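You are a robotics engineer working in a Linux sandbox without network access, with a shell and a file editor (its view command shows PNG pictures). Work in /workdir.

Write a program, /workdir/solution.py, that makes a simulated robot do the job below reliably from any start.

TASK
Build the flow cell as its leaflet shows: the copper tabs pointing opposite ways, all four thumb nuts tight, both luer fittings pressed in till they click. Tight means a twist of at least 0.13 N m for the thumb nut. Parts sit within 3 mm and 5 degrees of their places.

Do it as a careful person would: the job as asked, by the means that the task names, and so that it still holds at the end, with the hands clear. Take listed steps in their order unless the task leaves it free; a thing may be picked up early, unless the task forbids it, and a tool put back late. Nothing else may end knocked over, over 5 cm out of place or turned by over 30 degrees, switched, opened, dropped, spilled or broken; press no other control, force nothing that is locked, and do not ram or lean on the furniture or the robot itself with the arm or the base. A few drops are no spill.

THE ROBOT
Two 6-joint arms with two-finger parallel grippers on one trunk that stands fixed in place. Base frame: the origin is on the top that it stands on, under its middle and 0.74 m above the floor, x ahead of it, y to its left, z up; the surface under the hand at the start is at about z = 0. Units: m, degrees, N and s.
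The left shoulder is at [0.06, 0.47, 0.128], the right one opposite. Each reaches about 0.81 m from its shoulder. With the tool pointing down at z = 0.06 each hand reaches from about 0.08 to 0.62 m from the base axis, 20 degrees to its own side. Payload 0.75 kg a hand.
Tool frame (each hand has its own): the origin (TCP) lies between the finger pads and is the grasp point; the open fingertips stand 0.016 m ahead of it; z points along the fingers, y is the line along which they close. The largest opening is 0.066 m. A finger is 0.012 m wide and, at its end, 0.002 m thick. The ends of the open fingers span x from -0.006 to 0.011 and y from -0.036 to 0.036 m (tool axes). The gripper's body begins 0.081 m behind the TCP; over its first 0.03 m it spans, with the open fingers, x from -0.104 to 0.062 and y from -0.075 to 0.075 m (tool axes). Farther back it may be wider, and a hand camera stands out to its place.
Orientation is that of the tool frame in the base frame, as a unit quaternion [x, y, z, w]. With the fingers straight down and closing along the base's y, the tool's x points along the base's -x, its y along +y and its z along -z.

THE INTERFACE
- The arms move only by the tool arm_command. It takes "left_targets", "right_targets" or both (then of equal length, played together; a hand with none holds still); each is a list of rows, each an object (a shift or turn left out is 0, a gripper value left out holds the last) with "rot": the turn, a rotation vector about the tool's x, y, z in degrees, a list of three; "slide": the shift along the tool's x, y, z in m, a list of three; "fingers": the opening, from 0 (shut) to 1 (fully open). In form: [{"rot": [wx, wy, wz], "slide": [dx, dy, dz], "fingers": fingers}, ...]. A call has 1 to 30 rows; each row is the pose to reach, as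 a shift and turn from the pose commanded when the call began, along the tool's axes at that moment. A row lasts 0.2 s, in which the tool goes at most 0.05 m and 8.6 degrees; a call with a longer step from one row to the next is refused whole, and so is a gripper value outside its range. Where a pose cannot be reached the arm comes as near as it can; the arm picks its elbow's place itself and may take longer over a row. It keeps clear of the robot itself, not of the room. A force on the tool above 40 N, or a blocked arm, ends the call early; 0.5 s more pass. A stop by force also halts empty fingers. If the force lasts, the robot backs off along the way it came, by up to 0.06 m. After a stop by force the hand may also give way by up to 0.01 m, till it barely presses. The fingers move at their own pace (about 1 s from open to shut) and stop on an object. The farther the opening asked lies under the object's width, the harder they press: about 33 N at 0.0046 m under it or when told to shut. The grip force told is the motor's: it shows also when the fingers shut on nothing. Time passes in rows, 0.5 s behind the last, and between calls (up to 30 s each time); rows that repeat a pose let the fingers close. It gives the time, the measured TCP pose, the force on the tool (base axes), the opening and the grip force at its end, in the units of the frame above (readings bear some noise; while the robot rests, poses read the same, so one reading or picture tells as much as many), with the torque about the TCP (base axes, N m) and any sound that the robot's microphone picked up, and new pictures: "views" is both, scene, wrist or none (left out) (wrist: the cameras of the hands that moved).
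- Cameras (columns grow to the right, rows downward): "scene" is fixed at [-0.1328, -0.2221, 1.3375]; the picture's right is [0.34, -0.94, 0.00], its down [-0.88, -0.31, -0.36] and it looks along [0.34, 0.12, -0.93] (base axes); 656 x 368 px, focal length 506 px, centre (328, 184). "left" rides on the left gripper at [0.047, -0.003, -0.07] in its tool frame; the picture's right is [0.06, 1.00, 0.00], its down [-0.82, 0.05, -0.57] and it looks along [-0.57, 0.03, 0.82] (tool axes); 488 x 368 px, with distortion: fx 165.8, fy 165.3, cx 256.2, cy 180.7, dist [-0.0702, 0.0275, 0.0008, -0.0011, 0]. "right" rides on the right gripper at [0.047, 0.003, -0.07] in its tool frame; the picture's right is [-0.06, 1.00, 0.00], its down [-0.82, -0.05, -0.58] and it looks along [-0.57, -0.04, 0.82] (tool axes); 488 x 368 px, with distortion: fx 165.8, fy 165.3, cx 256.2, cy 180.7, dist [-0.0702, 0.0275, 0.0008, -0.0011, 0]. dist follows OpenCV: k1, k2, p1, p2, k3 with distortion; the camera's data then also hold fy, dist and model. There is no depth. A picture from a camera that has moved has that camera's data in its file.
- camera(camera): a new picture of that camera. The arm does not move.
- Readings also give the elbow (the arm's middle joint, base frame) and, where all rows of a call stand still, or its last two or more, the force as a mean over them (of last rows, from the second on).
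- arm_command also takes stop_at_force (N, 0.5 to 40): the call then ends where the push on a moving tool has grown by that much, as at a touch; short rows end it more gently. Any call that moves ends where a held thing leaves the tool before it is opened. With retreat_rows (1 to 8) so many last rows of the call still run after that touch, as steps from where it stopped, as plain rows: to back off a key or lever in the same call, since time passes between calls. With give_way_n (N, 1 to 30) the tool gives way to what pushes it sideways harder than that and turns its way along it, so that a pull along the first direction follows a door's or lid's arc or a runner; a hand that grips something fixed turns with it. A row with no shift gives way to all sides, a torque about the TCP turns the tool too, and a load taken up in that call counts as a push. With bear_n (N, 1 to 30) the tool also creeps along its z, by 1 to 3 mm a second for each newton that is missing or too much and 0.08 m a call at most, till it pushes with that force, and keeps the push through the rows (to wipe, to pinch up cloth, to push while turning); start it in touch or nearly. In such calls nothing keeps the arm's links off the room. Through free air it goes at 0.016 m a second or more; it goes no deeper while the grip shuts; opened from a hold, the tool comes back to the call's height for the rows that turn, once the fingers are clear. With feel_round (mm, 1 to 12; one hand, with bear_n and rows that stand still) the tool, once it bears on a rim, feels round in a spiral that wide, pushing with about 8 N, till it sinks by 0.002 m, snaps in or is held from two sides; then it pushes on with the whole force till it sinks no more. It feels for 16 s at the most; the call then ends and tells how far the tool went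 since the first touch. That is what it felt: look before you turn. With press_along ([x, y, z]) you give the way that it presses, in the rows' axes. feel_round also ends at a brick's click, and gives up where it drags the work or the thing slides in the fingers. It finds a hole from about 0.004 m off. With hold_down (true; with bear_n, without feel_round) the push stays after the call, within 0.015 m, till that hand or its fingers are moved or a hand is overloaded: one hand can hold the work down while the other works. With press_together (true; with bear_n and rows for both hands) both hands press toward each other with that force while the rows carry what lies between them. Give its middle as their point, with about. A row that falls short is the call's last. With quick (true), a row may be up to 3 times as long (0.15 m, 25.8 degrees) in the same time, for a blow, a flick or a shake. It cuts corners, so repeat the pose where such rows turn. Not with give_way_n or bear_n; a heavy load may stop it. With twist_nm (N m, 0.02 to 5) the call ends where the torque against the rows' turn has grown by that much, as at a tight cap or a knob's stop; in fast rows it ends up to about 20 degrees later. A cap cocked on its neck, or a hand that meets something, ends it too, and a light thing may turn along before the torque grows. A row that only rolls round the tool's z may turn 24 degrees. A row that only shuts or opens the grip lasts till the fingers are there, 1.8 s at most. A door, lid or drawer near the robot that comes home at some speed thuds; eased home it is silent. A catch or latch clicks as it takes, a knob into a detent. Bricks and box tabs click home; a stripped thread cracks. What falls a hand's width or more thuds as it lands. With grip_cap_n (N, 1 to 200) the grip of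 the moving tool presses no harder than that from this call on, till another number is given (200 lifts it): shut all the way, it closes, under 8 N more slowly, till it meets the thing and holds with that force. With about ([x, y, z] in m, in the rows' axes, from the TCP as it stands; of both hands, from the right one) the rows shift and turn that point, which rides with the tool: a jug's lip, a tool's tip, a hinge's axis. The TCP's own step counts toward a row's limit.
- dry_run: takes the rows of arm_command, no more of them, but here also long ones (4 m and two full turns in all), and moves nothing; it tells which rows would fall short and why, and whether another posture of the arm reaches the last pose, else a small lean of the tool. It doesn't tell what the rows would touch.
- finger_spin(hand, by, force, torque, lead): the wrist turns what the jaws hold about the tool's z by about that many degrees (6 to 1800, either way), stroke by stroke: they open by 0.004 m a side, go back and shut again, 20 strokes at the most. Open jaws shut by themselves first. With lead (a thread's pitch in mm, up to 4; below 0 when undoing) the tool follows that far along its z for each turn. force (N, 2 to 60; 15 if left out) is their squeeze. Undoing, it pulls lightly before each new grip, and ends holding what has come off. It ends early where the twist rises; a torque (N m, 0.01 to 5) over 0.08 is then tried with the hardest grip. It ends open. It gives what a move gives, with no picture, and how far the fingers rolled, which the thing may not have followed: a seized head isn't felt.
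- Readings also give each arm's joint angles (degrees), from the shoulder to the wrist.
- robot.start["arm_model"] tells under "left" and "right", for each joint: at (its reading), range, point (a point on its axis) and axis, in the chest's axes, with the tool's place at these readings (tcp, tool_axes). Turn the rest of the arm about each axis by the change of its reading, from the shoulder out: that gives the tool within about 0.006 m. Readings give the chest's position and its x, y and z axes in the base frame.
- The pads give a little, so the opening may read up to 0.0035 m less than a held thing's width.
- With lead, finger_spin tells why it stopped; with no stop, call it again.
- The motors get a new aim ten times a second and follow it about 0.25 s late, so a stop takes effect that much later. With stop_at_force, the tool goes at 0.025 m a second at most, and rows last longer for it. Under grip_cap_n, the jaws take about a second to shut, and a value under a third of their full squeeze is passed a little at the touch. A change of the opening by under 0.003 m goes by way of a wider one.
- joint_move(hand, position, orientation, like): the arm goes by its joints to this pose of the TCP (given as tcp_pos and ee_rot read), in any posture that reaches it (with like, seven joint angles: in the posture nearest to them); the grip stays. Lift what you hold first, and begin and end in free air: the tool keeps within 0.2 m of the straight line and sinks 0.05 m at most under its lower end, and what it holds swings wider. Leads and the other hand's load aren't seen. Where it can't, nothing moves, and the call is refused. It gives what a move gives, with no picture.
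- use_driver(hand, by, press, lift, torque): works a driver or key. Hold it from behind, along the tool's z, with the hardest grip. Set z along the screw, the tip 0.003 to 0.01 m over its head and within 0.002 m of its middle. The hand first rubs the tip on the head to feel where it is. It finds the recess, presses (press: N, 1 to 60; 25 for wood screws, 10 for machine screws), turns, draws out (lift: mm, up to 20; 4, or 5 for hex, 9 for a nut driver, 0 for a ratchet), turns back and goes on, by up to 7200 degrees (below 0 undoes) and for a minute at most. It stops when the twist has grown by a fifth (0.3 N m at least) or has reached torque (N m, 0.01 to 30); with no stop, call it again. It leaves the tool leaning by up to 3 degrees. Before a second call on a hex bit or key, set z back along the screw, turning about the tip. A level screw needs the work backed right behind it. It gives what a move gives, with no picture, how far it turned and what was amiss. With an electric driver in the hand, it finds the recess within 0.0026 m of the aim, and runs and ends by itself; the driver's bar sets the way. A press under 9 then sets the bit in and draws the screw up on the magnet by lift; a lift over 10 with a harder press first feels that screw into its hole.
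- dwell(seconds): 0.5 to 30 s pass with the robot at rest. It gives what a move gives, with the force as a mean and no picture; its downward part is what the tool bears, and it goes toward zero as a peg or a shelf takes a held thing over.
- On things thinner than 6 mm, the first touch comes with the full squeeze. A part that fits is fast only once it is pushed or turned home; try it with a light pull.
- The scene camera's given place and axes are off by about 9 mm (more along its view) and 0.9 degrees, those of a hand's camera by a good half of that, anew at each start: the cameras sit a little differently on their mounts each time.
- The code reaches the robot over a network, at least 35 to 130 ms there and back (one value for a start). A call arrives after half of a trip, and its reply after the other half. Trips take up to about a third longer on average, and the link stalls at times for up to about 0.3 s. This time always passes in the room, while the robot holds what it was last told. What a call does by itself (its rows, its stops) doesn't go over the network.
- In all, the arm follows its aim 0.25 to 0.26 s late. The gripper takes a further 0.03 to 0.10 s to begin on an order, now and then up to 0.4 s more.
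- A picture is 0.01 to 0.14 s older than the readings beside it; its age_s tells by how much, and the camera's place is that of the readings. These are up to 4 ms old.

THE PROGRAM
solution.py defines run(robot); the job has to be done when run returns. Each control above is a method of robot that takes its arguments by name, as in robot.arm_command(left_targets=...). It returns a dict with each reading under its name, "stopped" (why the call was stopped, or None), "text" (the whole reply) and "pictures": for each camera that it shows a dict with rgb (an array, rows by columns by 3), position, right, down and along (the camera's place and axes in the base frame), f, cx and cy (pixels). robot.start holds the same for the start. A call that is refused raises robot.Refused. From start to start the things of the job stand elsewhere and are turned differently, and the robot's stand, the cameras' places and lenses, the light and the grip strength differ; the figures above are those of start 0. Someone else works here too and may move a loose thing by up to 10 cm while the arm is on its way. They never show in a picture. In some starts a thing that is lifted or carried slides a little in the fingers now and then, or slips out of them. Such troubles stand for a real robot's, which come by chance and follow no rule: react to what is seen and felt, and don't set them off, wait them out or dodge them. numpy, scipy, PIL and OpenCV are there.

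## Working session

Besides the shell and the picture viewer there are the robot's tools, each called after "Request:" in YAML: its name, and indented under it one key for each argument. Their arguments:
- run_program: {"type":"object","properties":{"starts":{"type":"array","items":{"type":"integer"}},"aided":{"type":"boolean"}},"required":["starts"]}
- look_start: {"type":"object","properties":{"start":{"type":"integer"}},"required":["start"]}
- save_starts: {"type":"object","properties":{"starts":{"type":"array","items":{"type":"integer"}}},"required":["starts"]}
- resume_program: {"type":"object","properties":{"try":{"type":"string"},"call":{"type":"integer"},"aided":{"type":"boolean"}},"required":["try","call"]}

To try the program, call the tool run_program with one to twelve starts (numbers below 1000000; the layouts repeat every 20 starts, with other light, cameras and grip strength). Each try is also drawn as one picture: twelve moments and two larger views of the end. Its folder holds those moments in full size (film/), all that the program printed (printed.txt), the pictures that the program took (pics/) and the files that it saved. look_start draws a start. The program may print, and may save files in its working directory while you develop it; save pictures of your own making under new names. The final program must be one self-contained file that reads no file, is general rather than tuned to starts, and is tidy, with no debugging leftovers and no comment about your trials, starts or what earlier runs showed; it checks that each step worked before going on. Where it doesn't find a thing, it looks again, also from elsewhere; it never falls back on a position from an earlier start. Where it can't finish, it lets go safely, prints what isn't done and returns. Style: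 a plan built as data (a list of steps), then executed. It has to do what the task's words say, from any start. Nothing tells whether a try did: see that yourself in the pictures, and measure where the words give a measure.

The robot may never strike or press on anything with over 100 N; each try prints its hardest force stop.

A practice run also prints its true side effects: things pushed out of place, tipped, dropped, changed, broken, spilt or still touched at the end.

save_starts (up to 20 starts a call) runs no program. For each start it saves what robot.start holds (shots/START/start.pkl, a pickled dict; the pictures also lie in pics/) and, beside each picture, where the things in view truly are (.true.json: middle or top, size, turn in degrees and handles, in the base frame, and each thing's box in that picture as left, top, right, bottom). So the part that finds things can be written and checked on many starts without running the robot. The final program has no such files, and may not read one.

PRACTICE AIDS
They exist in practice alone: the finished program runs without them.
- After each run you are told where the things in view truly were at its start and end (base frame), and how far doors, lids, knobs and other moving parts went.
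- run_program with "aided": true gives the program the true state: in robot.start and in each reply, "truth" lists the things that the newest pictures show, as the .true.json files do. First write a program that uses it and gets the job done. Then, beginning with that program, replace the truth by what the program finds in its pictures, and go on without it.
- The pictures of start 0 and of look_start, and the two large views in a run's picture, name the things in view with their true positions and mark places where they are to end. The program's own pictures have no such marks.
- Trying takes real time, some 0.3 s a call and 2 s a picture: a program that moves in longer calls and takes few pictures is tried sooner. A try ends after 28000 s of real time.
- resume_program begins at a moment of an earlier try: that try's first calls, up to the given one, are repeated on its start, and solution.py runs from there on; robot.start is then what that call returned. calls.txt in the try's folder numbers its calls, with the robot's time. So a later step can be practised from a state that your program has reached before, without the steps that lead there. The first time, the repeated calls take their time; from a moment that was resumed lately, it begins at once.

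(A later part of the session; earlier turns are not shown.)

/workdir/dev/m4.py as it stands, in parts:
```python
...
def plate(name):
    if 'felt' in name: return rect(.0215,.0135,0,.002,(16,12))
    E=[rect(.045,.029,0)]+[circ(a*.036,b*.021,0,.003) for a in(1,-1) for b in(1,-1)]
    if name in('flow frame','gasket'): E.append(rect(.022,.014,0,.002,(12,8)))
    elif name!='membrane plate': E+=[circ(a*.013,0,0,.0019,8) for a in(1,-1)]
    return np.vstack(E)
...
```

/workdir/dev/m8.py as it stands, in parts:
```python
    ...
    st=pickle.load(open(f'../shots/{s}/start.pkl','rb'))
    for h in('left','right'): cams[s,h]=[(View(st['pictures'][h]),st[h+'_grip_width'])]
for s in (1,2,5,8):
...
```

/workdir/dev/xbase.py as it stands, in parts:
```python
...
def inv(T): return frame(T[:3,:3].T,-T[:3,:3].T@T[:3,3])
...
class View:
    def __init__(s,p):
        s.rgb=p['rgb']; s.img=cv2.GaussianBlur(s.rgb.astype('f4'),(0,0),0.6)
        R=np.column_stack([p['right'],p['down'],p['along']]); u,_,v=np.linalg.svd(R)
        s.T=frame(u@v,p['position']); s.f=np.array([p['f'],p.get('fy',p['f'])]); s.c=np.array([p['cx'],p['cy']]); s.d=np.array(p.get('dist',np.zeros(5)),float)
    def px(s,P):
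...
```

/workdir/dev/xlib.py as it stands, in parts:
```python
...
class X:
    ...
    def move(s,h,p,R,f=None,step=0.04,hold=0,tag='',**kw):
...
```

```bash
mkdir -p /workdir/src; cd /workdir/src; cat > a_head.py <<'E'
"""Builds the flow cell of the leaflet with two soft arms, guided by their hand cameras.

Lengths are in metres and poses are 4 x 4 matrices in the base frame. The frame of a
part lies in the middle of its underside, with x along its long side.
"""
from dataclasses import dataclass, field

import cv2
import numpy as np
from scipy.spatial.transform import Rotation

MM = 0.001


class Trouble(Exception):
    """A step did not work out as it should."""


# ---------------------------------------------------------------- geometry

def frame(position=(0, 0, 0), rotation=None):
    pose = np.eye(4)
    pose[:3, 3] = position
    if rotation is not None:
        pose[:3, :3] = rotation
    return pose


def twist(step):
    """The pose given by a shift and a rotation vector."""
    return frame(step[:3], cv2.Rodrigues(np.array(step[3:], float))[0])


def untwist(pose):
    return np.r_[pose[:3, 3], Rotation.from_matrix(pose[:3, :3]).as_rotvec()]


def level(position, yaw=0.0):
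    """An upright pose, turned by yaw degrees."""
    return twist([*position, 0, 0, np.radians(yaw)])


def pointing_down(position, yaw=0.0, tilt=0.0):
    """A tool pose; with tilt, the fingers point forward and the camera comes lower."""
    return level(position, yaw) @ twist([0, 0, 0, 0, np.radians(180 - tilt), 0])


def inverse(pose):
    return frame(-pose[:3, :3].T @ pose[:3, 3], pose[:3, :3].T)


def apply(pose, points):
    return np.asarray(points) @ pose[:3, :3].T + pose[:3, 3]


def raised(pose, height):
    return frame((0, 0, height)) @ pose


def heading(pose):
    """The yaw of a part or of the tool in degrees, read off its y axis."""
    return np.degrees(np.arctan2(-pose[0, 1], pose[1, 1]))


def lean(pose):
    """The angle between a pose's z axis and the vertical, in degrees."""
    return np.degrees(np.arccos(np.clip(pose[2, 2], -1, 1)))


def wrap(angle, period=360):
    return (angle + period / 2) % period - period / 2


def apart(a, b):
    """The distance between two poses along the table."""
    return np.hypot(*(a[:2, 3] - b[:2, 3]))


def between(a, b, share):
    return a @ twist(untwist(inverse(a) @ b) * share)


def unit(vectors):
    return vectors / (np.linalg.norm(vectors, axis=-1, keepdims=True) + 1e-12)

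E
cat > b_shapes.py <<'E'

# ---------------------------------------------------------------- the parts' shapes

PLATE = np.array([45, 29]) * MM
WINDOW = np.array([22, 14]) * MM
FELT = np.array([21.5, 13.5]) * MM
SLAB = np.array([61.7, 45.8]) * MM
SLAB_TOP, FLOOR_TOP, ROD_TOP = 10 * MM, 20 * MM, 78 * MM
RODS = np.array([(36, 21), (-36, -21), (36, -21), (-36, 21)]) * MM
PORTS = np.array([(13, 0), (-13, 0)]) * MM
REST_HEIGHT = 15 * MM
NUT_RADIUS = 10.2 * MM
LUER_RADIUS, LUER_STEM, LUER_SHOULDER = 6 * MM, 8 * MM, 24 * MM
HEIGHT = {"copper": 2 * MM, "graphite": 5 * MM, "gasket": 2 * MM, "frame": 8 * MM,
          "membrane": 2 * MM, "end plate": 10 * MM, "felt": 7 * MM, "nut": 16 * MM,
          "luer": 31 * MM}
PLATES = ("copper", "graphite", "gasket", "frame", "membrane", "end plate")


def segment(a, b, count, weight=1.0):
    """Edge samples along a line: rows of point, tangent and weight."""
    a, b = np.array(a, float), np.array(b, float)
    share = (np.arange(count)[:, None] + 0.5) / count
    return np.c_[a + share * (b - a), np.tile(unit(b - a), (count, 1)), np.full(count, weight)]


def circle(middle, z, radius, count, weight=1.0):
    angle = np.arange(count) * 2 * np.pi / count
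    c, s = np.cos(angle), np.sin(angle)
    return np.c_[middle[0] + radius * c, middle[1] + radius * s, np.full(count, z),
                 -s, c, 0 * c, np.full(count, weight)]


def rectangle(half, z, weight=1.0, x=0.0):
    corners = np.array([(1, -1), (1, 1), (-1, 1), (-1, -1), (1, -1)]) * half + (x, 0)
    sides = []
    for a, b in zip(corners, corners[1:]):
        trim = 2.5 * MM * unit(b - a)
        count = int(np.linalg.norm(b - a) / (3 * MM))
        sides.append(segment((*(a + trim), z), (*(b - trim), z), count, weight))
    return np.vstack(sides)


def block(half, bottom, top, eye):
    """The edges of a block that show from the eye; a wall seen edge-on blurs its rim."""
    rim = rectangle(half, top)
    sight = eye - rim[:, :3]
    facing = sight[:, 0] * rim[:, 4] - sight[:, 1] * rim[:, 3]
    wall = (top - bottom) * facing / (sight ** 2).sum(1)
    rim[(wall > 0.003) & (wall < 0.018), 6] = 0.15
    return np.vstack([rim, rectangle(half, bottom, 0.2)[wall >= 0.018]])


def barrel(middle, radius, bottom, top, eye, count, weight=1.0):
    """The two outlines of an upright cylinder's wall."""
    sight = eye[:2] - middle
    near = min(radius / (np.linalg.norm(sight) + 1e-9), 1.0)
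    toward = unit(sight)
    across = np.array([-toward[1], toward[0]]) * np.sqrt(1 - near ** 2)
    feet = [middle + radius * (near * toward + side * across) for side in (1, -1)]
    weight *= np.linalg.norm(sight) > max(1.5 * radius, 0.2 * abs(eye[2] - top))
    return np.vstack([segment((*foot, bottom), (*foot, top), count, weight) for foot in feet])


def near_arc(radius, z, eye, count, weight=1.0):
    """The part of a cylinder's rim that lies toward the eye."""
    rim = circle((0, 0), z, radius, count, weight)
    sight = unit(eye - rim[:, :3])
    return rim[(sight[:, :2] * rim[:, :2]).sum(1) > 0.15 * radius]


def top_face(kind):
    """The edges on the upper side of a flat part or a nut."""
    z = HEIGHT[kind]
    if kind == "nut":
        return np.vstack([circle((0, 0), z, NUT_RADIUS, 36), circle((0, 0), z, 2.6 * MM, 14)])
    if kind == "felt":
        return rectangle(FELT, z)
    return np.vstack([rectangle(PLATE, z), markings(kind)])


def markings(kind):
    """The holes, the window and the tab of a plate."""
    z = HEIGHT[kind]
    edges = [circle(rod, z, 3 * MM, 12) for rod in RODS]
    if kind in ("gasket", "frame"):
        edges.append(rectangle(WINDOW, z))
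    elif kind != "membrane":
        edges += [circle(port, z, 1.9 * MM, 8) for port in PORTS]
    if kind == "copper":
        tab = rectangle(np.array([10, 8]) * MM, z, x=55 * MM)
        edges += [tab[tab[:, 0] > 46 * MM], circle((57.5 * MM, 0), z, 2 * MM, 8)]
    return np.vstack(edges)


def hidden(points, eye, pose, half):
    """Which points a box hides from the eye."""
    local = inverse(pose)
    start = apply(local, points)
    way = apply(local, eye) - start
    way[np.abs(way) < 1e-9] = 1e-9
    ends = np.stack([(-half - start) / way, (half - start) / way])
    enter, leave = ends.min(0).max(1), ends.max(0).min(1)
    return (enter < leave) & (leave > 0) & (enter < 1)


def solid(half, bottom, top, middle=(0, 0)):
    """A box as its pose and half sizes."""
    return frame((*middle, (bottom + top) / 2)), np.r_[half, (top - bottom) / 2]


def unhidden(edges, eye, boxes):
    for pose, half in boxes:
        edges = edges[~hidden(edges[:, :3], eye, pose, half)]
    return edges


@dataclass(eq=False)
class Part:
    kind: str
    pose: np.ndarray

    def faces(self):
        """Flat outlines by which to search for the part."""
        return [top_face(self.kind)]

    def edges(self, eye):
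        """The edges that show from an eye point, both in the part's frame."""
        top = HEIGHT[self.kind]
        if self.kind == "nut":
            return np.vstack([top_face("nut"), near_arc(NUT_RADIUS, 4 * MM, eye, 36, 0.2),
                              barrel(np.zeros(2), NUT_RADIUS, 5 * MM, top, eye, 4, 0.5)])
        if self.kind == "luer":
            shoulder = circle((0, 0), LUER_SHOULDER, LUER_RADIUS, 24)
            barb = [solid(np.full(2, 2.6 * MM), LUER_SHOULDER, top)]
            return np.vstack([unhidden(shoulder, eye, barb), circle((0, 0), top, 2 * MM, 10, 0.5),
                              near_arc(LUER_RADIUS, LUER_STEM, eye, 24),
                              barrel(np.zeros(2), LUER_RADIUS, LUER_STEM, LUER_SHOULDER, eye, 8)])
        if self.kind == "felt":
            return block(FELT, 0, top, eye)
        edges = block(PLATE, 0, top, eye)
        if self.kind == "copper":
            edges = edges[(edges[:, 0] < 44 * MM) | (np.abs(edges[:, 1]) > 9 * MM)]
        return np.vstack([edges, markings(self.kind)])

    def boxes(self):
        """Boxes that hold the part, in its frame."""
        round_ones = {"nut": np.full(2, NUT_RADIUS), "luer": np.full(2, LUER_RADIUS), "felt": FELT}
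        top = HEIGHT[self.kind]
        boxes = [solid(round_ones.get(self.kind, PLATE) + 1 * MM, 0, top)]
        if self.kind == "copper":
            boxes.append(solid(np.array([11, 9]) * MM, 0, top, (55 * MM, 0)))
        return boxes


@dataclass(eq=False)
class Cell(Part):
    """The base with all that has been fitted on it; their poses are in the base's frame."""
    fitted: list = field(default_factory=list)

    def plates(self):
        return [part for part in self.fitted if part.kind in PLATES]

    def top(self):
        return FLOOR_TOP + sum(HEIGHT[plate.kind] for plate in self.plates())

    def faces(self):
        return [rectangle(SLAB, SLAB_TOP), rectangle(PLATE, self.top())]

    def rods(self):
        return [solid(np.full(2, 3 * MM), self.top(), ROD_TOP, rod) for rod in RODS]

    def boxes(self):
        return [solid(SLAB, 0, SLAB_TOP), solid(PLATE, SLAB_TOP, self.top()), *self.rods(),
                *self.fittings()]

    def fittings(self):
        """Boxes round what stands out of the stack: tabs, nuts and luers."""
        return [(part.pose @ pose, half) for part in self.fitted
                for pose, half in part.boxes()[part.kind in (*PLATES, "felt"):]]

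    def edges(self, eye):
        top = self.top()
        stack = solid(PLATE + 1.5 * MM, SLAB_TOP, top)
        slab = unhidden(block(SLAB, 0, SLAB_TOP, eye), eye, [stack])
        face = block(PLATE, SLAB_TOP, top, eye)
        if self.plates():
            face[:, 6] *= 0.25
        edges = unhidden(np.vstack([slab, face]), eye, self.rods() + self.fittings())
        if top < ROD_TOP - 20 * MM:
            rods = [barrel(rod, 2.5 * MM, top + 3 * MM, ROD_TOP - 5 * MM, eye,
                           int((ROD_TOP - top) / (6 * MM)), 0.7) for rod in RODS]
            edges = np.vstack([edges, *rods])
        return edges


FINGERTIP = 16 * MM
FULL_OPENING = 66 * MM


def finger_edges(opening):
    """The fingers' outlines in the tool frame, each with the finger on its right-hand side."""
    lines = [((-2.71, 0.34, 12.3), (-18.72, 4.79, -31.7), 30), ((7.7, 0, 16), (-0.3, 0, 16), 6),
             ((12.9, 11.53, -6.7), (9.22, 2.96, 12.3), 20)]
    edges = []
    for side in (1, -1):
        for a, b, count in lines:
            ends = (np.array([a, b]) * MM + (0, opening / 2, 0)) * (1, side, 1)
            edges.append(segment(*ends[::side], count))
    return np.vstack(edges)


def finger_outlines(opening):
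    outline = np.array([(-30, 7, -58), (-18.7, 4.3, -31.7), (-2.2, -0.7, 16.5), (9.2, -0.7, 17),
                        (14, 12, -6.7), (26, 26, -25), (33, 70, -40), (0, 90, -65)]) * MM
    return [(outline + (0, opening / 2, 0)) * (1, side, 1) for side in (1, -1)]

E
cat > c_view.py <<'E'

# ---------------------------------------------------------------- pictures

@dataclass
class Fit:
    """Where a shape lies before a camera, and how well the picture bears that out."""
    pose: np.ndarray
    information: np.ndarray
    support: float
    shown: float


class View:
    """One picture with its lens, and what stands in the way in it."""

    def __init__(self, picture):
        self.rgb = np.asarray(picture["rgb"])[..., :3]
        self.image = cv2.GaussianBlur(self.rgb.astype(np.float32), (0, 0), 0.6)
        axes = np.column_stack([picture["right"], picture["down"], picture["along"]])
        self.pose = frame(picture["position"], Rotation.from_matrix(axes).as_matrix())
        self.focal = np.array([picture["f"], picture.get("fy", picture["f"])])
        self.centre = np.array([picture["cx"], picture["cy"]])
        self.lens = np.array(picture.get("dist", np.zeros(5)), float)
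        self.clear = np.zeros(self.rgb.shape[:2], np.float32)
        self.clear[3:-3, 3:-3] = 1
        self.covers = []

    def pixels(self, points):
        """Projects points that are given in the camera's frame."""
        depth = np.maximum(points[..., 2], 0.1 * np.abs(points[..., :2]).max(-1) + 1e-4)
        x, y = points[..., 0] / depth, points[..., 1] / depth
        k1, k2, p1, p2, k3 = self.lens
        r = x * x + y * y
        gain = 1 + r * (k1 + r * (k2 + r * k3))
        bent = [x * gain + 2 * p1 * x * y + p2 * (r + 2 * x * x),
                y * gain + 2 * p2 * x * y + p1 * (r + 2 * y * y)]
        return np.stack(bent, -1) * self.focal + self.centre

    @staticmethod
    def lookup(image, pixels, how=cv2.INTER_LINEAR):
        pixels = np.clip(pixels, -100, 2000).astype(np.float32)
        return cv2.remap(image, pixels[..., 0], pixels[..., 1], how)

    def block_out(self, outline):
        """Marks a polygon, given in the camera's frame, as hiding what is behind it."""
        rim = np.vstack([np.linspace(a, b, 6) for a, b in zip(outline, np.roll(outline, -1, 0))])
        cv2.fillPoly(self.clear, [np.clip(self.pixels(rim), -3000, 3000).astype(np.int32)], 0)

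    def shows(self, points):
        """Which of the points, in the camera's frame, are in plain sight."""
        flat = points.reshape(-1, 3)
        seen = self.lookup(self.clear, self.pixels(points)).ravel() > 0.99
        for pose, half in self.covers:
            seen &= ~hidden(flat, np.zeros(3), pose, half)
        return seen.reshape(points.shape[:-1])

    def trace(self, pose, edges, reach, polarity=0):
        """Looks across each edge sample for the picture's edge: its place, normal and clarity."""
        pixels = self.pixels(apply(pose, edges[:, :3]))
        along = unit(self.pixels(apply(pose, edges[:, :3] + 1e-4 * edges[:, 3:6])) - pixels)
        normal = np.c_[along[:, 1], -along[:, 0]]
        steps = np.arange(-reach - 1, reach + 1.01, 0.5)
        profile = self.lookup(self.image, pixels[:, None] + steps[:, None] * normal[:, None],
                              cv2.INTER_CUBIC)
        change = profile[:, 2:] - profile[:, :-2]
        grey = change.mean(2)
        slope = np.sqrt(grey ** 2 + 4 * change.var(2)) * (grey * polarity >= 0)
        peak = (slope[:, 1:-1] >= slope[:, :-2]) & (slope[:, 1:-1] > slope[:, 2:])
        merit = peak * np.sqrt(slope[:, 1:-1]) * np.exp(-0.5 * (steps[2:-2] / reach) ** 2)
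        rows, best = np.arange(len(edges)), merit.argmax(1) + 1
        before, at, after = (slope[rows, best + i] for i in (-1, 0, 1))
        shift = np.clip(0.25 * (before - after) / np.minimum(before - 2 * at + after, -1e-6), -1, 1)
        contrast = at / (profile[rows, best + 1].mean(1) + 40)
        clarity = np.clip((contrast - 0.015) / 0.035, 0, 1) * peak.any(1)
        return pixels + (steps[best + 1] + shift)[:, None] * normal, normal, clarity

    def fit(self, pose, shape, spread, reaches=(5, 4, 3, 2, 1.5), polarity=0):
        """Lays a shape's edges on the picture's, from a first pose with the covariance spread."""
        first, prior = pose, np.linalg.inv(spread)
        nudges = [twist(step) for step in np.eye(6) * 1e-5]
        for reach in reaches:
            edges = shape(inverse(pose)[:3, 3])
            edges = edges[self.shows(apply(pose, edges[None, :, :3]))[0] & (edges[:, 6] > 0)]
            if len(edges) < 8:
                return Fit(first, np.zeros((6, 6)), 0.0, 0.0)
            found, normal, clarity = self.trace(pose, edges, reach, polarity)
            for width in (0.6, 0.35, 0.35):
                poses = [pose] + [pose @ nudge for nudge in nudges]
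                pixels = self.pixels(np.stack([apply(each, edges[:, :3]) for each in poses]))
                misses = ((pixels - found) * normal).sum(2)
                miss, slope = misses[0], (misses[1:] - misses[0]).T / 1e-5
                weight = edges[:, 6] * clarity / (1 + (miss / (width * reach)) ** 2) ** 2
                weight /= 0.2 + 0.004 * weight.sum()
                information = slope.T @ (slope * weight[:, None])
                pull = slope.T @ (weight * miss) + prior @ untwist(inverse(first) @ pose)
                pose = pose @ twist(-np.linalg.solve(information + prior, pull))
        support = np.average(clarity * (np.abs(miss) < 0.9), weights=edges[:, 6])
        return Fit(pose, information, support, edges[:, 6].sum())

    def from_above(self, ground, z, span, grain):
        """The picture laid on a square of the plane z of a frame, and where it is clear."""
        line = np.arange(-round(span / grain), round(span / grain) + 1) * grain
        x, y = np.meshgrid(line, line)
        points = apply(inverse(self.pose) @ ground, np.dstack([x, y, np.full_like(x, z)]))
        return self.lookup(self.image, self.pixels(points)), self.shows(points)

    def match(self, faces, ground, span, yaws, grain=1.5 * MM, count=4):
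        """The poses near ground at which flat outlines best match, as (score, pose)."""
        margin = int(max(np.hypot(face[:, 0], face[:, 1]).max() for face in faces) / grain) + 2
        size = round(span / grain)
        layers = []
        for face in faces:
            image, clear = self.from_above(ground, face[0, 2], (size + margin) * grain, grain)
            clear = cv2.erode(clear.astype(np.float32), np.ones((3, 3)))
            layers.append((face, edge_directions(image) * clear[..., None], clear))
        whole = sum(len(face) for face in faces)
        scores = []
        for yaw in yaws:
            total = seen = 0
            for face, directions, clear in layers:
                turn = level((0, 0, 0), yaw)
                column, row = (np.round(apply(turn, face[:, :3])[:, :2] / grain).astype(int) + margin).T
                x, y = apply(turn, face[:, 3:6])[:, :2].T
                stencil = np.zeros((2 * margin + 1, 2 * margin + 1, 3), np.float32)
                np.add.at(stencil, (row, column), np.c_[y * y - x * x, -2 * x * y, x * x + y * y])
                total = total + cv2.matchTemplate(directions, stencil[..., :2].copy(), cv2.TM_CCORR)
                seen = seen + cv2.matchTemplate(clear, stencil[..., 2].copy(), cv2.TM_CCORR)
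            scores.append(total / np.maximum(0.75 * seen + 0.25 * whole, 0.5 * whole))
        scores, found = np.array(scores), []
        for _ in range(count):
            turn, row, column = np.unravel_index(scores.argmax(), scores.shape)
            place = ((column - size) * grain, (row - size) * grain, 0)
            found.append((scores[turn, row, column], ground @ level(place, yaws[turn])))
            alike = np.abs(wrap(np.array(yaws) - yaws[turn])) < 20
            scores[alike, max(row - 3, 0):row + 4, max(column - 3, 0):column + 4] = -1
        return found


def edge_directions(image):
    """For each pixel the doubled angle of the edge there, as a vector of length up to one."""
    grey = image.mean(2, keepdims=True)
    image = (grey + 2 * (image - grey)) / (cv2.blur(grey, (3, 3))[..., None] + 40)
    gx, gy = cv2.Sobel(image, -1, 1, 0) / 8, cv2.Sobel(image, -1, 0, 1) / 8
    xx, yy, xy = (gx * gx).mean(2), (gy * gy).mean(2), (gx * gy).mean(2)
    return cv2.GaussianBlur(np.dstack([xx - yy, 2 * xy]) / (xx + yy + 0.0008)[..., None], (0, 0), 0.7)


def spread_of(shifts, turns):
    """A covariance of poses from standard deviations in mm and degrees."""
    shifts, turns = np.broadcast_to(shifts, 3), np.broadcast_to(turns, 3)
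    return np.diag(np.r_[shifts * MM, np.radians(turns)] ** 2)

E
cat > d_arm.py <<'E'

# ---------------------------------------------------------------- arms

LIVE_JOINTS = [0, 1, 3, 4, 5, 6]
UPPER_ARM, FOREARM, HAND, ELBOW_KINK = 0.306, 0.300, 0.200, np.radians(11.3)
LONGEST_REACH = 0.599
FRICTION = np.radians([0.3, 0.55, 0.42, 0.15, 0.1, 0.33])
STIFFNESS = np.array([43.0, 265.0, 227.0, 10.0, 37.0, 10.0])
CARRY_HEIGHT = 0.135


class Chain:
    """The kinematics of one arm."""

    def __init__(self, model, chest):
        self.rest = np.radians(model["at"])[LIVE_JOINTS]
        self.limits = np.radians(model["range"])[LIVE_JOINTS]
        self.points = np.array(model["point"])[LIVE_JOINTS] + chest
        self.axes = unit(np.array(model["axis"])[LIVE_JOINTS])
        axes = Rotation.from_matrix(np.array(model["tool_axes"]).T).as_matrix()
        self.tool = frame(model["tcp"] + chest, axes)
        self.shoulder = self.points[1]

    def forward(self, joints):
        """The tool's pose and its Jacobian."""
        pose, axes, points = np.eye(4), [], []
        for axis, point, angle in zip(self.axes, self.points, joints - self.rest):
            axes.append(pose[:3, :3] @ axis)
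            points.append(apply(pose, point))
            turn = cv2.Rodrigues(axis * angle)[0]
            pose = pose @ frame(point - turn @ point, turn)
        pose = pose @ self.tool
        return pose, np.vstack([np.cross(axes, pose[:3, 3] - points).T, np.transpose(axes)])

    def solve(self, pose, joints=None):
        """The joint angles for a pose, starting from the given ones."""
        joints = self.guess(pose) if joints is None else joints
        for _ in range(15):
            here, jacobian = self.forward(joints)
            turn = Rotation.from_matrix(pose[:3, :3] @ here[:3, :3].T).as_rotvec()
            miss = np.r_[pose[:3, 3] - here[:3, 3], turn]
            if np.abs(miss).max() < 1e-5:
                break
            step = np.linalg.solve(jacobian.T @ jacobian + 1e-6 * np.eye(6), jacobian.T @ miss)
            joints = joints + step / max(1.0, np.abs(step).max() / 0.4)
        return joints

    def wrist(self, pose):
        """From the shoulder to the wrist."""
        return pose[:3, 3] - HAND * pose[:3, 2] - self.shoulder

    def bearing(self, pose):
        x, y, _ = self.wrist(pose)
        return np.degrees(np.arctan2(y, x))

    def guess(self, pose):
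        wrist = self.wrist(pose)
        span = np.clip(np.linalg.norm(wrist), 0.1, LONGEST_REACH)
        spread = np.arccos(span / (UPPER_ARM + FOREARM))
        slope = np.arctan2(np.hypot(*wrist[:2]), wrist[2])
        sense, bearing = self.axes[0, 2], self.bearing(pose)
        return np.array([sense * np.radians(bearing), slope - spread - ELBOW_KINK,
                         2 * spread + ELBOW_KINK, 0, np.pi - slope - spread,
                         sense * np.radians(wrap(bearing - heading(pose)))])

    def within_reach(self, pose):
        """The pose, shifted along the table into the ring that the arm can work in."""
        wrist = self.wrist(pose)
        farthest = np.sqrt(max(LONGEST_REACH ** 2 - wrist[2] ** 2, 0.04))
        radius = np.hypot(*wrist[:2])
        shift = (np.clip(radius, 0.14, farthest) - radius) * unit(wrist[:2])
        return frame((*shift, 0)) @ pose

    def strain(self, pose):
        """Zero for a comfortable pose, one and more at the ends of reach or of a joint's range."""
        stretch = (np.linalg.norm(self.wrist(pose)) - 0.55) / (LONGEST_REACH - 0.55)
        if stretch >= 1:
            return stretch
        joints = self.solve(pose)
        room = np.minimum(joints - self.limits[:, 0], self.limits[:, 1] - joints).min()
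        return max(0.0, stretch, (25 - np.degrees(room)) / 15, (30 - np.degrees(joints[4])) / 15,
                   (0.19 - np.hypot(*self.wrist(pose)[:2])) / 0.05)


class Arm:
    """One arm and its camera.

    The motors read the joints wrongly by steady offsets and the camera sits off its stated
    place. Both errors are learnt from what the camera sees (a Kalman filter), so that all
    poses given to and taken from this class are true ones.
    """

    def __init__(self, robot, side):
        self.robot, self.side = robot, side
        start = robot.start
        self.chain = Chain(start["arm_model"][side], np.array(start["chest position"]))
        self.offsets, self.sag, self.sense = np.zeros(6), np.zeros(6), np.zeros(6)
        self.take(start)
        self.aim = self.read
        self.mount = inverse(self.read) @ View(start["pictures"][side]).pose
        self.doubt = np.zeros((18, 18))
        self.doubt[:6, :6] = np.diag(np.radians([0.8, 0.6, 0.8, 2, 2, 3.5]) ** 2)
        self.doubt[6:12, 6:12] = spread_of(5, 0.4)
        self.subject, self.seen_from = None, self.joints
        self.load, self.hold = None, None

    # ---- state

    def take(self, reply):
        side = self.side
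        turn = Rotation.from_quat(reply[side + "_ee_rot"]).as_matrix()
        self.read = frame(reply[side + "_tcp_pos"], turn)
        self.joints = self.chain.solve(self.read, np.radians(reply[side + "_joint angles"])[LIVE_JOINTS])
        self.opening = reply[side + "_grip_width"]
        self.reply = reply

    @property
    def pose(self):
        return self.chain.forward(self.joints + self.offsets)[0]

    def joints_for(self, pose, near=None):
        near = self.joints if near is None else near
        return self.chain.solve(pose, near + self.offsets) - self.offsets

    def aim_for(self, joints, sense):
        """The command under which joints that move the given ways get to these angles."""
        return self.chain.forward(joints + self.sag + sense * FRICTION)[0]

    # ---- motion

    def call(self, control, **arguments):
        """Runs a control after which the commanded pose is known only roughly."""
        self.take(getattr(self.robot, control)(**arguments))
        self.sense = np.zeros(6)
        self.aim = self.aim_for(self.joints, self.sense)
        return self.reply

    def send(self, aims, opening=None, **options):
        """Plays commanded poses, a row each."""
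        for first in range(0, len(aims), 20):
            rows = []
            for aim in aims[first:first + 20]:
                step = untwist(inverse(self.aim) @ aim)
                rows.append({"slide": step[:3].tolist(), "rot": np.degrees(step[3:]).tolist()})
                if opening is not None:
                    rows[-1]["fingers"] = float(np.clip(opening / FULL_OPENING, 0, 1))
            self.call("arm_command", **{self.side + "_targets": rows}, **options)
            if self.reply["stopped"]:
                return False
            self.aim = aim
        return True

    def follow(self, poses, opening=None, free=True, **options):
        """Goes through true poses, leading each joint by its friction."""
        path = [self.joints]
        for pose in poses:
            path.append(self.joints_for(pose, path[-1]))
        sense, aims = self.sense, [self.aim]
        for before, joints in zip(path, path[1:]):
            moving = np.abs(path[-1] - path[0]) + np.abs(joints - before) > np.radians(0.15)
            sense = np.where(moving & (joints != before), np.sign(joints - before), sense)
            aims += in_rows(aims[-1], self.aim_for(joints, sense))
        done = self.send(aims[1:] + aims[-1:], opening, **options)
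        if done:
            self.sense = sense
            if free:
                gain = 0.5 * (np.abs(path[-1] - path[max(len(path) - 4, 0)]) > np.radians(1))
                self.sag = self.sag + gain * (path[-1] - self.joints)
        return done

    def glide(self, goal, step=0.02, **options):
        """A straight move."""
        here = self.pose
        way = untwist(inverse(here) @ goal)
        count = int(max(np.linalg.norm(way[:3]) / step, np.linalg.norm(way[3:]) / 0.12)) + 1
        shares = np.arange(1, count + 1) / count
        return self.follow([self.chain.within_reach(between(here, goal, s)) for s in shares], **options)

    def travel(self, goal, opening=None):
        """Goes up to carrying height, across and down, turning the way the wrist allows."""
        chain, here = self.chain, self.pose
        goal = chain.within_reach(goal)
        height = max(CARRY_HEIGHT, min(here[2, 3], goal[2, 3]))
        first, last = (raised(end, max(height - end[2, 3], 0)) for end in (here, goal))
        yaws = [chain.bearing(end) + wrap(heading(end) - chain.bearing(end)) for end in (first, last)]
        leans = [level((0, 0, 0), -yaw) @ frame(rotation=end[:3, :3])
                 for yaw, end in zip(yaws, (first, last))]
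        turn = abs(yaws[1] - yaws[0]) + abs(lean(first) - lean(last))
        count = int(max(np.linalg.norm(last[:3, 3] - first[:3, 3]) / 0.035, turn / 7)) + 1
        poses = climb(here, first)
        for share in np.arange(1, count + 1) / count:
            place = first[:3, 3] + share * (last[:3, 3] - first[:3, 3])
            poses.append(level(place, yaws[0] + share * (yaws[1] - yaws[0])) @ between(*leans, share))
        poses += poses[-1:] + climb(last, goal)
        return self.follow([chain.within_reach(pose) for pose in poses], opening)

    def settle(self, goal, tolerance=0.7 * MM, tries=8):
        """Comes to rest at a pose with a run-up from above, over again till it is close enough.

        The joints stick, so they cannot creep there; but a run-up ends much the same each time.
        """
        joints = self.joints_for(goal)
        rise = self.joints_for(raised(goal, 0.01), joints) - joints
        side = np.where(np.abs(rise) > np.radians(0.25), np.sign(rise), -self.sense + (self.sense == 0))
        run_up = rise + side * np.maximum(np.radians(0.6) - np.abs(rise), 0)
        for attempt in range(tries):
            aims = [self.aim]
            for share, sense in ((1, side), (1, side), (0.66, -side), (0.33, -side), (0, -side), (0, -side)):
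                aims += in_rows(aims[-1], self.aim_for(joints + share * run_up, sense))
            if not self.send(aims[1:]):
                return False
            self.sense = -side
            self.sag = self.sag + (joints - self.joints) * max(0.8 / (1 + attempt), 0.3)
            miss = self.pose[:3, 3] - goal[:3, 3]
            if np.hypot(*miss[:2]) < tolerance and abs(miss[2]) < 2 * tolerance:
                return True
        return False

    def fingers(self, opening, **options):
        sense = self.sense
        self.send([self.aim] * 3, opening, **options)
        self.sense = sense

    # ---- sight

    def look(self):
        """A picture from the hand, with the fingers and the load marked as being in the way."""
        reply = self.robot.camera(camera=self.side)
        if self.side + "_tcp_pos" in reply:
            self.take(reply)
        view = View(reply["pictures"][self.side])
        view.pose = self.pose @ self.mount
        for outline in finger_outlines(self.opening):
            view.block_out(apply(inverse(self.mount), outline))
        return view

    def find_mount(self, views):
        """Learns where the camera sits from the fingers in its pictures: (view, opening) pairs."""
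        view, opening = views[0]
        edges = finger_edges(opening)[::2]
        line = np.arange(-18, 18.1, 1.5) * MM
        shifts = np.stack(np.meshgrid(line, line, line), -1).reshape(-1, 3)
        points = apply(inverse(self.mount), edges[:, :3]) - shifts[:, None]
        pixels = view.pixels(points)
        along = unit(view.pixels(points + 1e-4 * edges[:, 3:6] @ self.mount[:3, :3]) - pixels)
        aside = 3 * np.stack([-along[..., 1], along[..., 0]], -1)
        light = cv2.GaussianBlur(np.log(view.image.max(2) + 10), (0, 0), 1.2)
        inside, outside = view.lookup(light, pixels - aside), view.lookup(light, pixels + aside)
        contrast = np.clip(outside - inside, -0.7, 0.7).mean(1) - inside.mean(1)
        tool = inverse(self.mount @ frame(shifts[contrast.argmax()]))
        spread, support = spread_of(3, 0.3), []
        for view, opening in views:
            fit = view.fit(tool, lambda eye: finger_edges(opening), spread, polarity=-1)
            support.append(fit.support)
            if fit.support > 0.6:
                tool, spread = fit.pose, np.linalg.inv(np.linalg.inv(spread) + fit.information)
        if max(support) <= 0.6:
            return False
        self.mount = inverse(tool)
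        self.doubt[6:12, 6:12] = spread_of(0.4, 0.3)
        return True

    def expect(self, part, spread):
        """Begins to watch a part whose pose is known with the covariance spread."""
        self.subject = part
        self.doubt[12:, :] = self.doubt[:, 12:] = 0
        self.doubt[12:, 12:] = spread

    def sensitivity(self, pose):
        """How a part's pose before the camera changes with each quantity that is learnt."""
        tool, jacobian = self.chain.forward(self.joints + self.offsets)
        camera = tool @ self.mount
        axes = np.c_[jacobian[3:], np.zeros((3, 3)), camera[:3, :3]]
        shifts = np.c_[jacobian[:3], camera[:3, :3], np.zeros((3, 3))]
        pivots = np.array([tool[:3, 3]] * 6 + [camera[:3, 3]] * 6)
        shifts = shifts + np.cross(axes.T, pose[:3, 3] - pivots).T
        back = pose[:3, :3].T
        return np.c_[-np.vstack([back @ shifts, back @ axes]), np.eye(6)]

    def drift(self):
        """Lets the offsets grow less certain with the way that the joints have gone."""
        way = np.abs(self.joints - self.seen_from)
        way = np.minimum(way + 0.2 * way.sum(), 1.0)
        self.doubt[:6, :6] += np.diag((np.radians(0.02) + 0.003 * way) ** 2)
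        self.seen_from = self.joints

    def examine(self, view, part, pose, reaches=(5, 4, 3, 2, 1.5)):
        """Fits the watched part, taken to be near a pose, to a picture."""
        slope = self.sensitivity(pose)
        return view.fit(inverse(view.pose) @ pose, part.edges, slope @ self.doubt @ slope.T, reaches)

    def learn(self, view, part, pose, fit):
        """Updates the calibration and the watched part's pose from a fit that began at pose."""
        slope = self.sensitivity(pose)
        spread = slope @ self.doubt @ slope.T
        gain = self.doubt @ slope.T @ np.linalg.inv(spread)
        change = gain @ untwist(inverse(pose) @ view.pose @ fit.pose)
        left = np.linalg.inv(np.linalg.inv(spread) + fit.information)
        self.doubt = self.doubt - gain @ (spread - left) @ gain.T
        self.offsets = self.offsets + change[:6]
        self.mount = self.mount @ twist(change[6:12])
        view.pose = self.pose @ self.mount
        part.pose = view.pose @ fit.pose


def in_rows(start, goal):
    """Splits a commanded step into rows that are short enough."""
    way = untwist(inverse(start) @ goal)
    count = int(max(np.linalg.norm(way[:3]) / 0.047, np.degrees(np.linalg.norm(way[3:])) / 8.2)) + 1
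    return [between(start, goal, (i + 1) / count) for i in range(count)]


def climb(start, goal):
    count = int(np.ceil(abs(goal[2, 3] - start[2, 3]) / 0.025))
    return [between(start, goal, (i + 1) / count) for i in range(count)]

E
cat > ../dev/rec.py <<'E'

# ---- dev only
import pickle, sys, time
np.set_printoptions(precision=1, suppress=True, linewidth=200)
LOG = open("trace.txt", "w")
DRAW = []
def log(*a): print(*a, file=LOG, flush=True)
def show(T):
    x = untwist(T); return np.r_[x[:3] * 1000, np.degrees(x[3:])].round(1)
class Recorder:
    def __init__(s, robot):
        s.robot, s.start, s.Refused, s.calls = robot, robot.start, robot.Refused, []
        s.file = open("log.pkl", "wb"); s.n = 0
        s.dump("start", {}, robot.start)
    def dump(s, name, kw, r):
        r = dict(r)
        if r.get("pictures"):
            r["pictures"] = {c: {**p, "rgb": cv2.imencode(".png", np.asarray(p["rgb"]))[1].tobytes()} for c, p in r["pictures"].items()}
        pickle.dump((name, kw, r), s.file); s.file.flush()
    def __getattr__(s, name):
        def f(**kw):
            r = getattr(s.robot, name)(**kw); s.n += 1; s.dump(name, kw, r); s.last = r
            extra = [l for l in r["text"].split("\n") if not l.startswith(("left_", "right_", "chest", "clock", "pictures", "left joints", "right joints"))]
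            if r.get("stopped") or extra: log("   #", s.n, name, r.get("stopped"), "|".join(extra)[:400])
            return r
        return f
KIND = {"copper collector": "copper", "graphite electrode": "graphite", "flow frame": "frame", "membrane plate": "membrane", "carbon felt block": "felt", "thumb nut": "nut", "cell base": "cell"}
def truth_parts(r):
    out = []
    tr = r["truth"]
    for t in (tr["things"] if isinstance(tr, dict) else tr):
        k = KIND.get(t["name"], t["name"]); T = level((*t["centre"][:2], t["foot_top_z"][0]), t["yaw"])
        if k == "copper": T = T @ frame((-0.01, 0, 0))
        out.append(Cell(k, T) if k == "cell" else Part(k, T))
    return out
E
cat > ../dev/util.py <<'E'
import pickle,cv2,numpy as np,os,sys
def load(run):
    out=[]
    with open(f'/workdir/runs/{run}/log.pkl','rb') as f:
        while True:
            try: n,kw,r=pickle.load(f)
            except EOFError: break
            out.append((n,kw,r))
    return out
def dec(r):
    if r.get('pictures'):
        r=dict(r); r['pictures']={c:{**p,'rgb':cv2.imdecode(np.frombuffer(p['rgb'],'u1'),1) if isinstance(p['rgb'],bytes) else p['rgb']} for c,p in r['pictures'].items()}
    return r
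def src(*names):
    import glob,types
    m=types.ModuleType('sol'); sys.modules['sol']=m
    code=''.join(open(f).read() for f in sorted(glob.glob('/workdir/src/*.py')))+''.join(open('/workdir/dev/'+n).read() for n in names)
    open('/workdir/tmp/sol.py','w').write(code); exec(compile(code,'/workdir/tmp/sol.py','exec'),m.__dict__); return m
def draw(v,items,S=500,pad=12,gamma=1,box=None):
    U=[v.pixels(E[:,:3]@T[:3,:3].T+T[:3,3]) for T,E in items]
    if box is None:
        A=np.vstack(U); x0,y0=np.maximum(A.min(0)-pad,0).astype(int); x1,y1=(A.max(0)+pad).astype(int)
    else: x0,y0,x1,y1=box
    c=v.rgb[y0:y1,x0:x1]
    if c.size==0: c=v.rgb; x0=y0=0
    c=((c/255.)**gamma*255).astype('u1'); S=S/max(c.shape[:2])
    im=cv2.resize(c,None,fx=S,fy=S,interpolation=cv2.INTER_CUBIC)
    for k,uv in enumerate(U):
        for u in np.clip(uv,-999,999): cv2.circle(im,tuple(np.round(((u-(x0,y0)+.5)*S-.5)*16).astype(int).tolist()),12,[(0,255,0),(0,0,255),(255,0,255),(0,255,255)][k%4],-1,cv2.LINE_AA,4)
    return im
def label(im,t): im=np.ascontiguousarray(im); cv2.putText(im,t,(3,13),0,.45,(255,255,0),1,cv2.LINE_AA); return im
def sheet(ims,out='/workdir/tmp/a.png',cols=3):
    h=max(i.shape[0] for i in ims);w=max(i.shape[1] for i in ims); M=np.zeros((h*((len(ims)+cols-1)//cols),w*min(cols,len(ims)),3),'u1')
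    for k,i in enumerate(ims): M[(k//cols)*h:(k//cols)*h+i.shape[0],(k%cols)*w:(k%cols)*w+i.shape[1]]=i
    cv2.imwrite(out,M[...,::-1])
E
cd ../dev; cat > t1.py <<'E'
from util import *
import time
m=src()
class R: pass
for s in range(20):
    r=R(); r.start=pickle.load(open(f'../shots/{s}/start.pkl','rb')); o=[]
    for h in('left','right'):
        a=m.Arm(r,h); M0=a.mount; t=time.time(); ok=a.find_mount([(m.View(r.start['pictures'][h]),a.opening)]); x=m.untwist(m.inverse(M0)@a.mount); o+=[ok,np.r_[x[:3]*1000,np.degrees(x[3:])].round(1)]
    if s in(1,2,5,6,8) or not(o[0] and o[2]): print(s,*o,round(time.time()-t,2))
T=m.pointing_down((.3,-.1,.1),50,20); print(T.round(2),np.degrees(a.chain.guess(T)),np.degrees(a.chain.solve(T)))
E
python3 t1.py
```

```text
1 True [  0.7   1.7 -11.1  -0.1   0.2   0.3] True [-1.9 -4.1  2.3 -0.   0.1  0.5] 0.4
2 True [-3.1 -3.5 -3.9  0.   0.1 -0.1] True [ 3.2 -4.8 -8.9  0.1  0.2 -0.3] 0.41
5 True [ 5.2  0.2  1.9  0.   0.2 -0.9] True [-4.1 -7.7 12.1  0.  -0.2 -0.2] 0.4
6 True [-3.  -2.8 -0.4 -0.   0.1 -0.2] True [ 2.4  2.5 -2.6 -0.3  0.1  0.3] 0.43
8 True [-6.8  5.  -1.3 -0.1  0.1  0.2] True [ 3.8 -3.7 -1.1  0.  -0.  -0.1] 0.38
[[-0.6  -0.77  0.22  0.3 ]
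 [-0.72  0.64  0.26 -0.1 ]
 [-0.34  0.   -0.94  0.1 ]
 [ 0.    0.    0.    1.  ]] [ 58.35325813   7.625408   107.13039888   0.          65.24419312
   8.35325813] [ 58.35240768   8.36801675 107.03534979  -4.02799702  44.91206284
  10.66573952]
```

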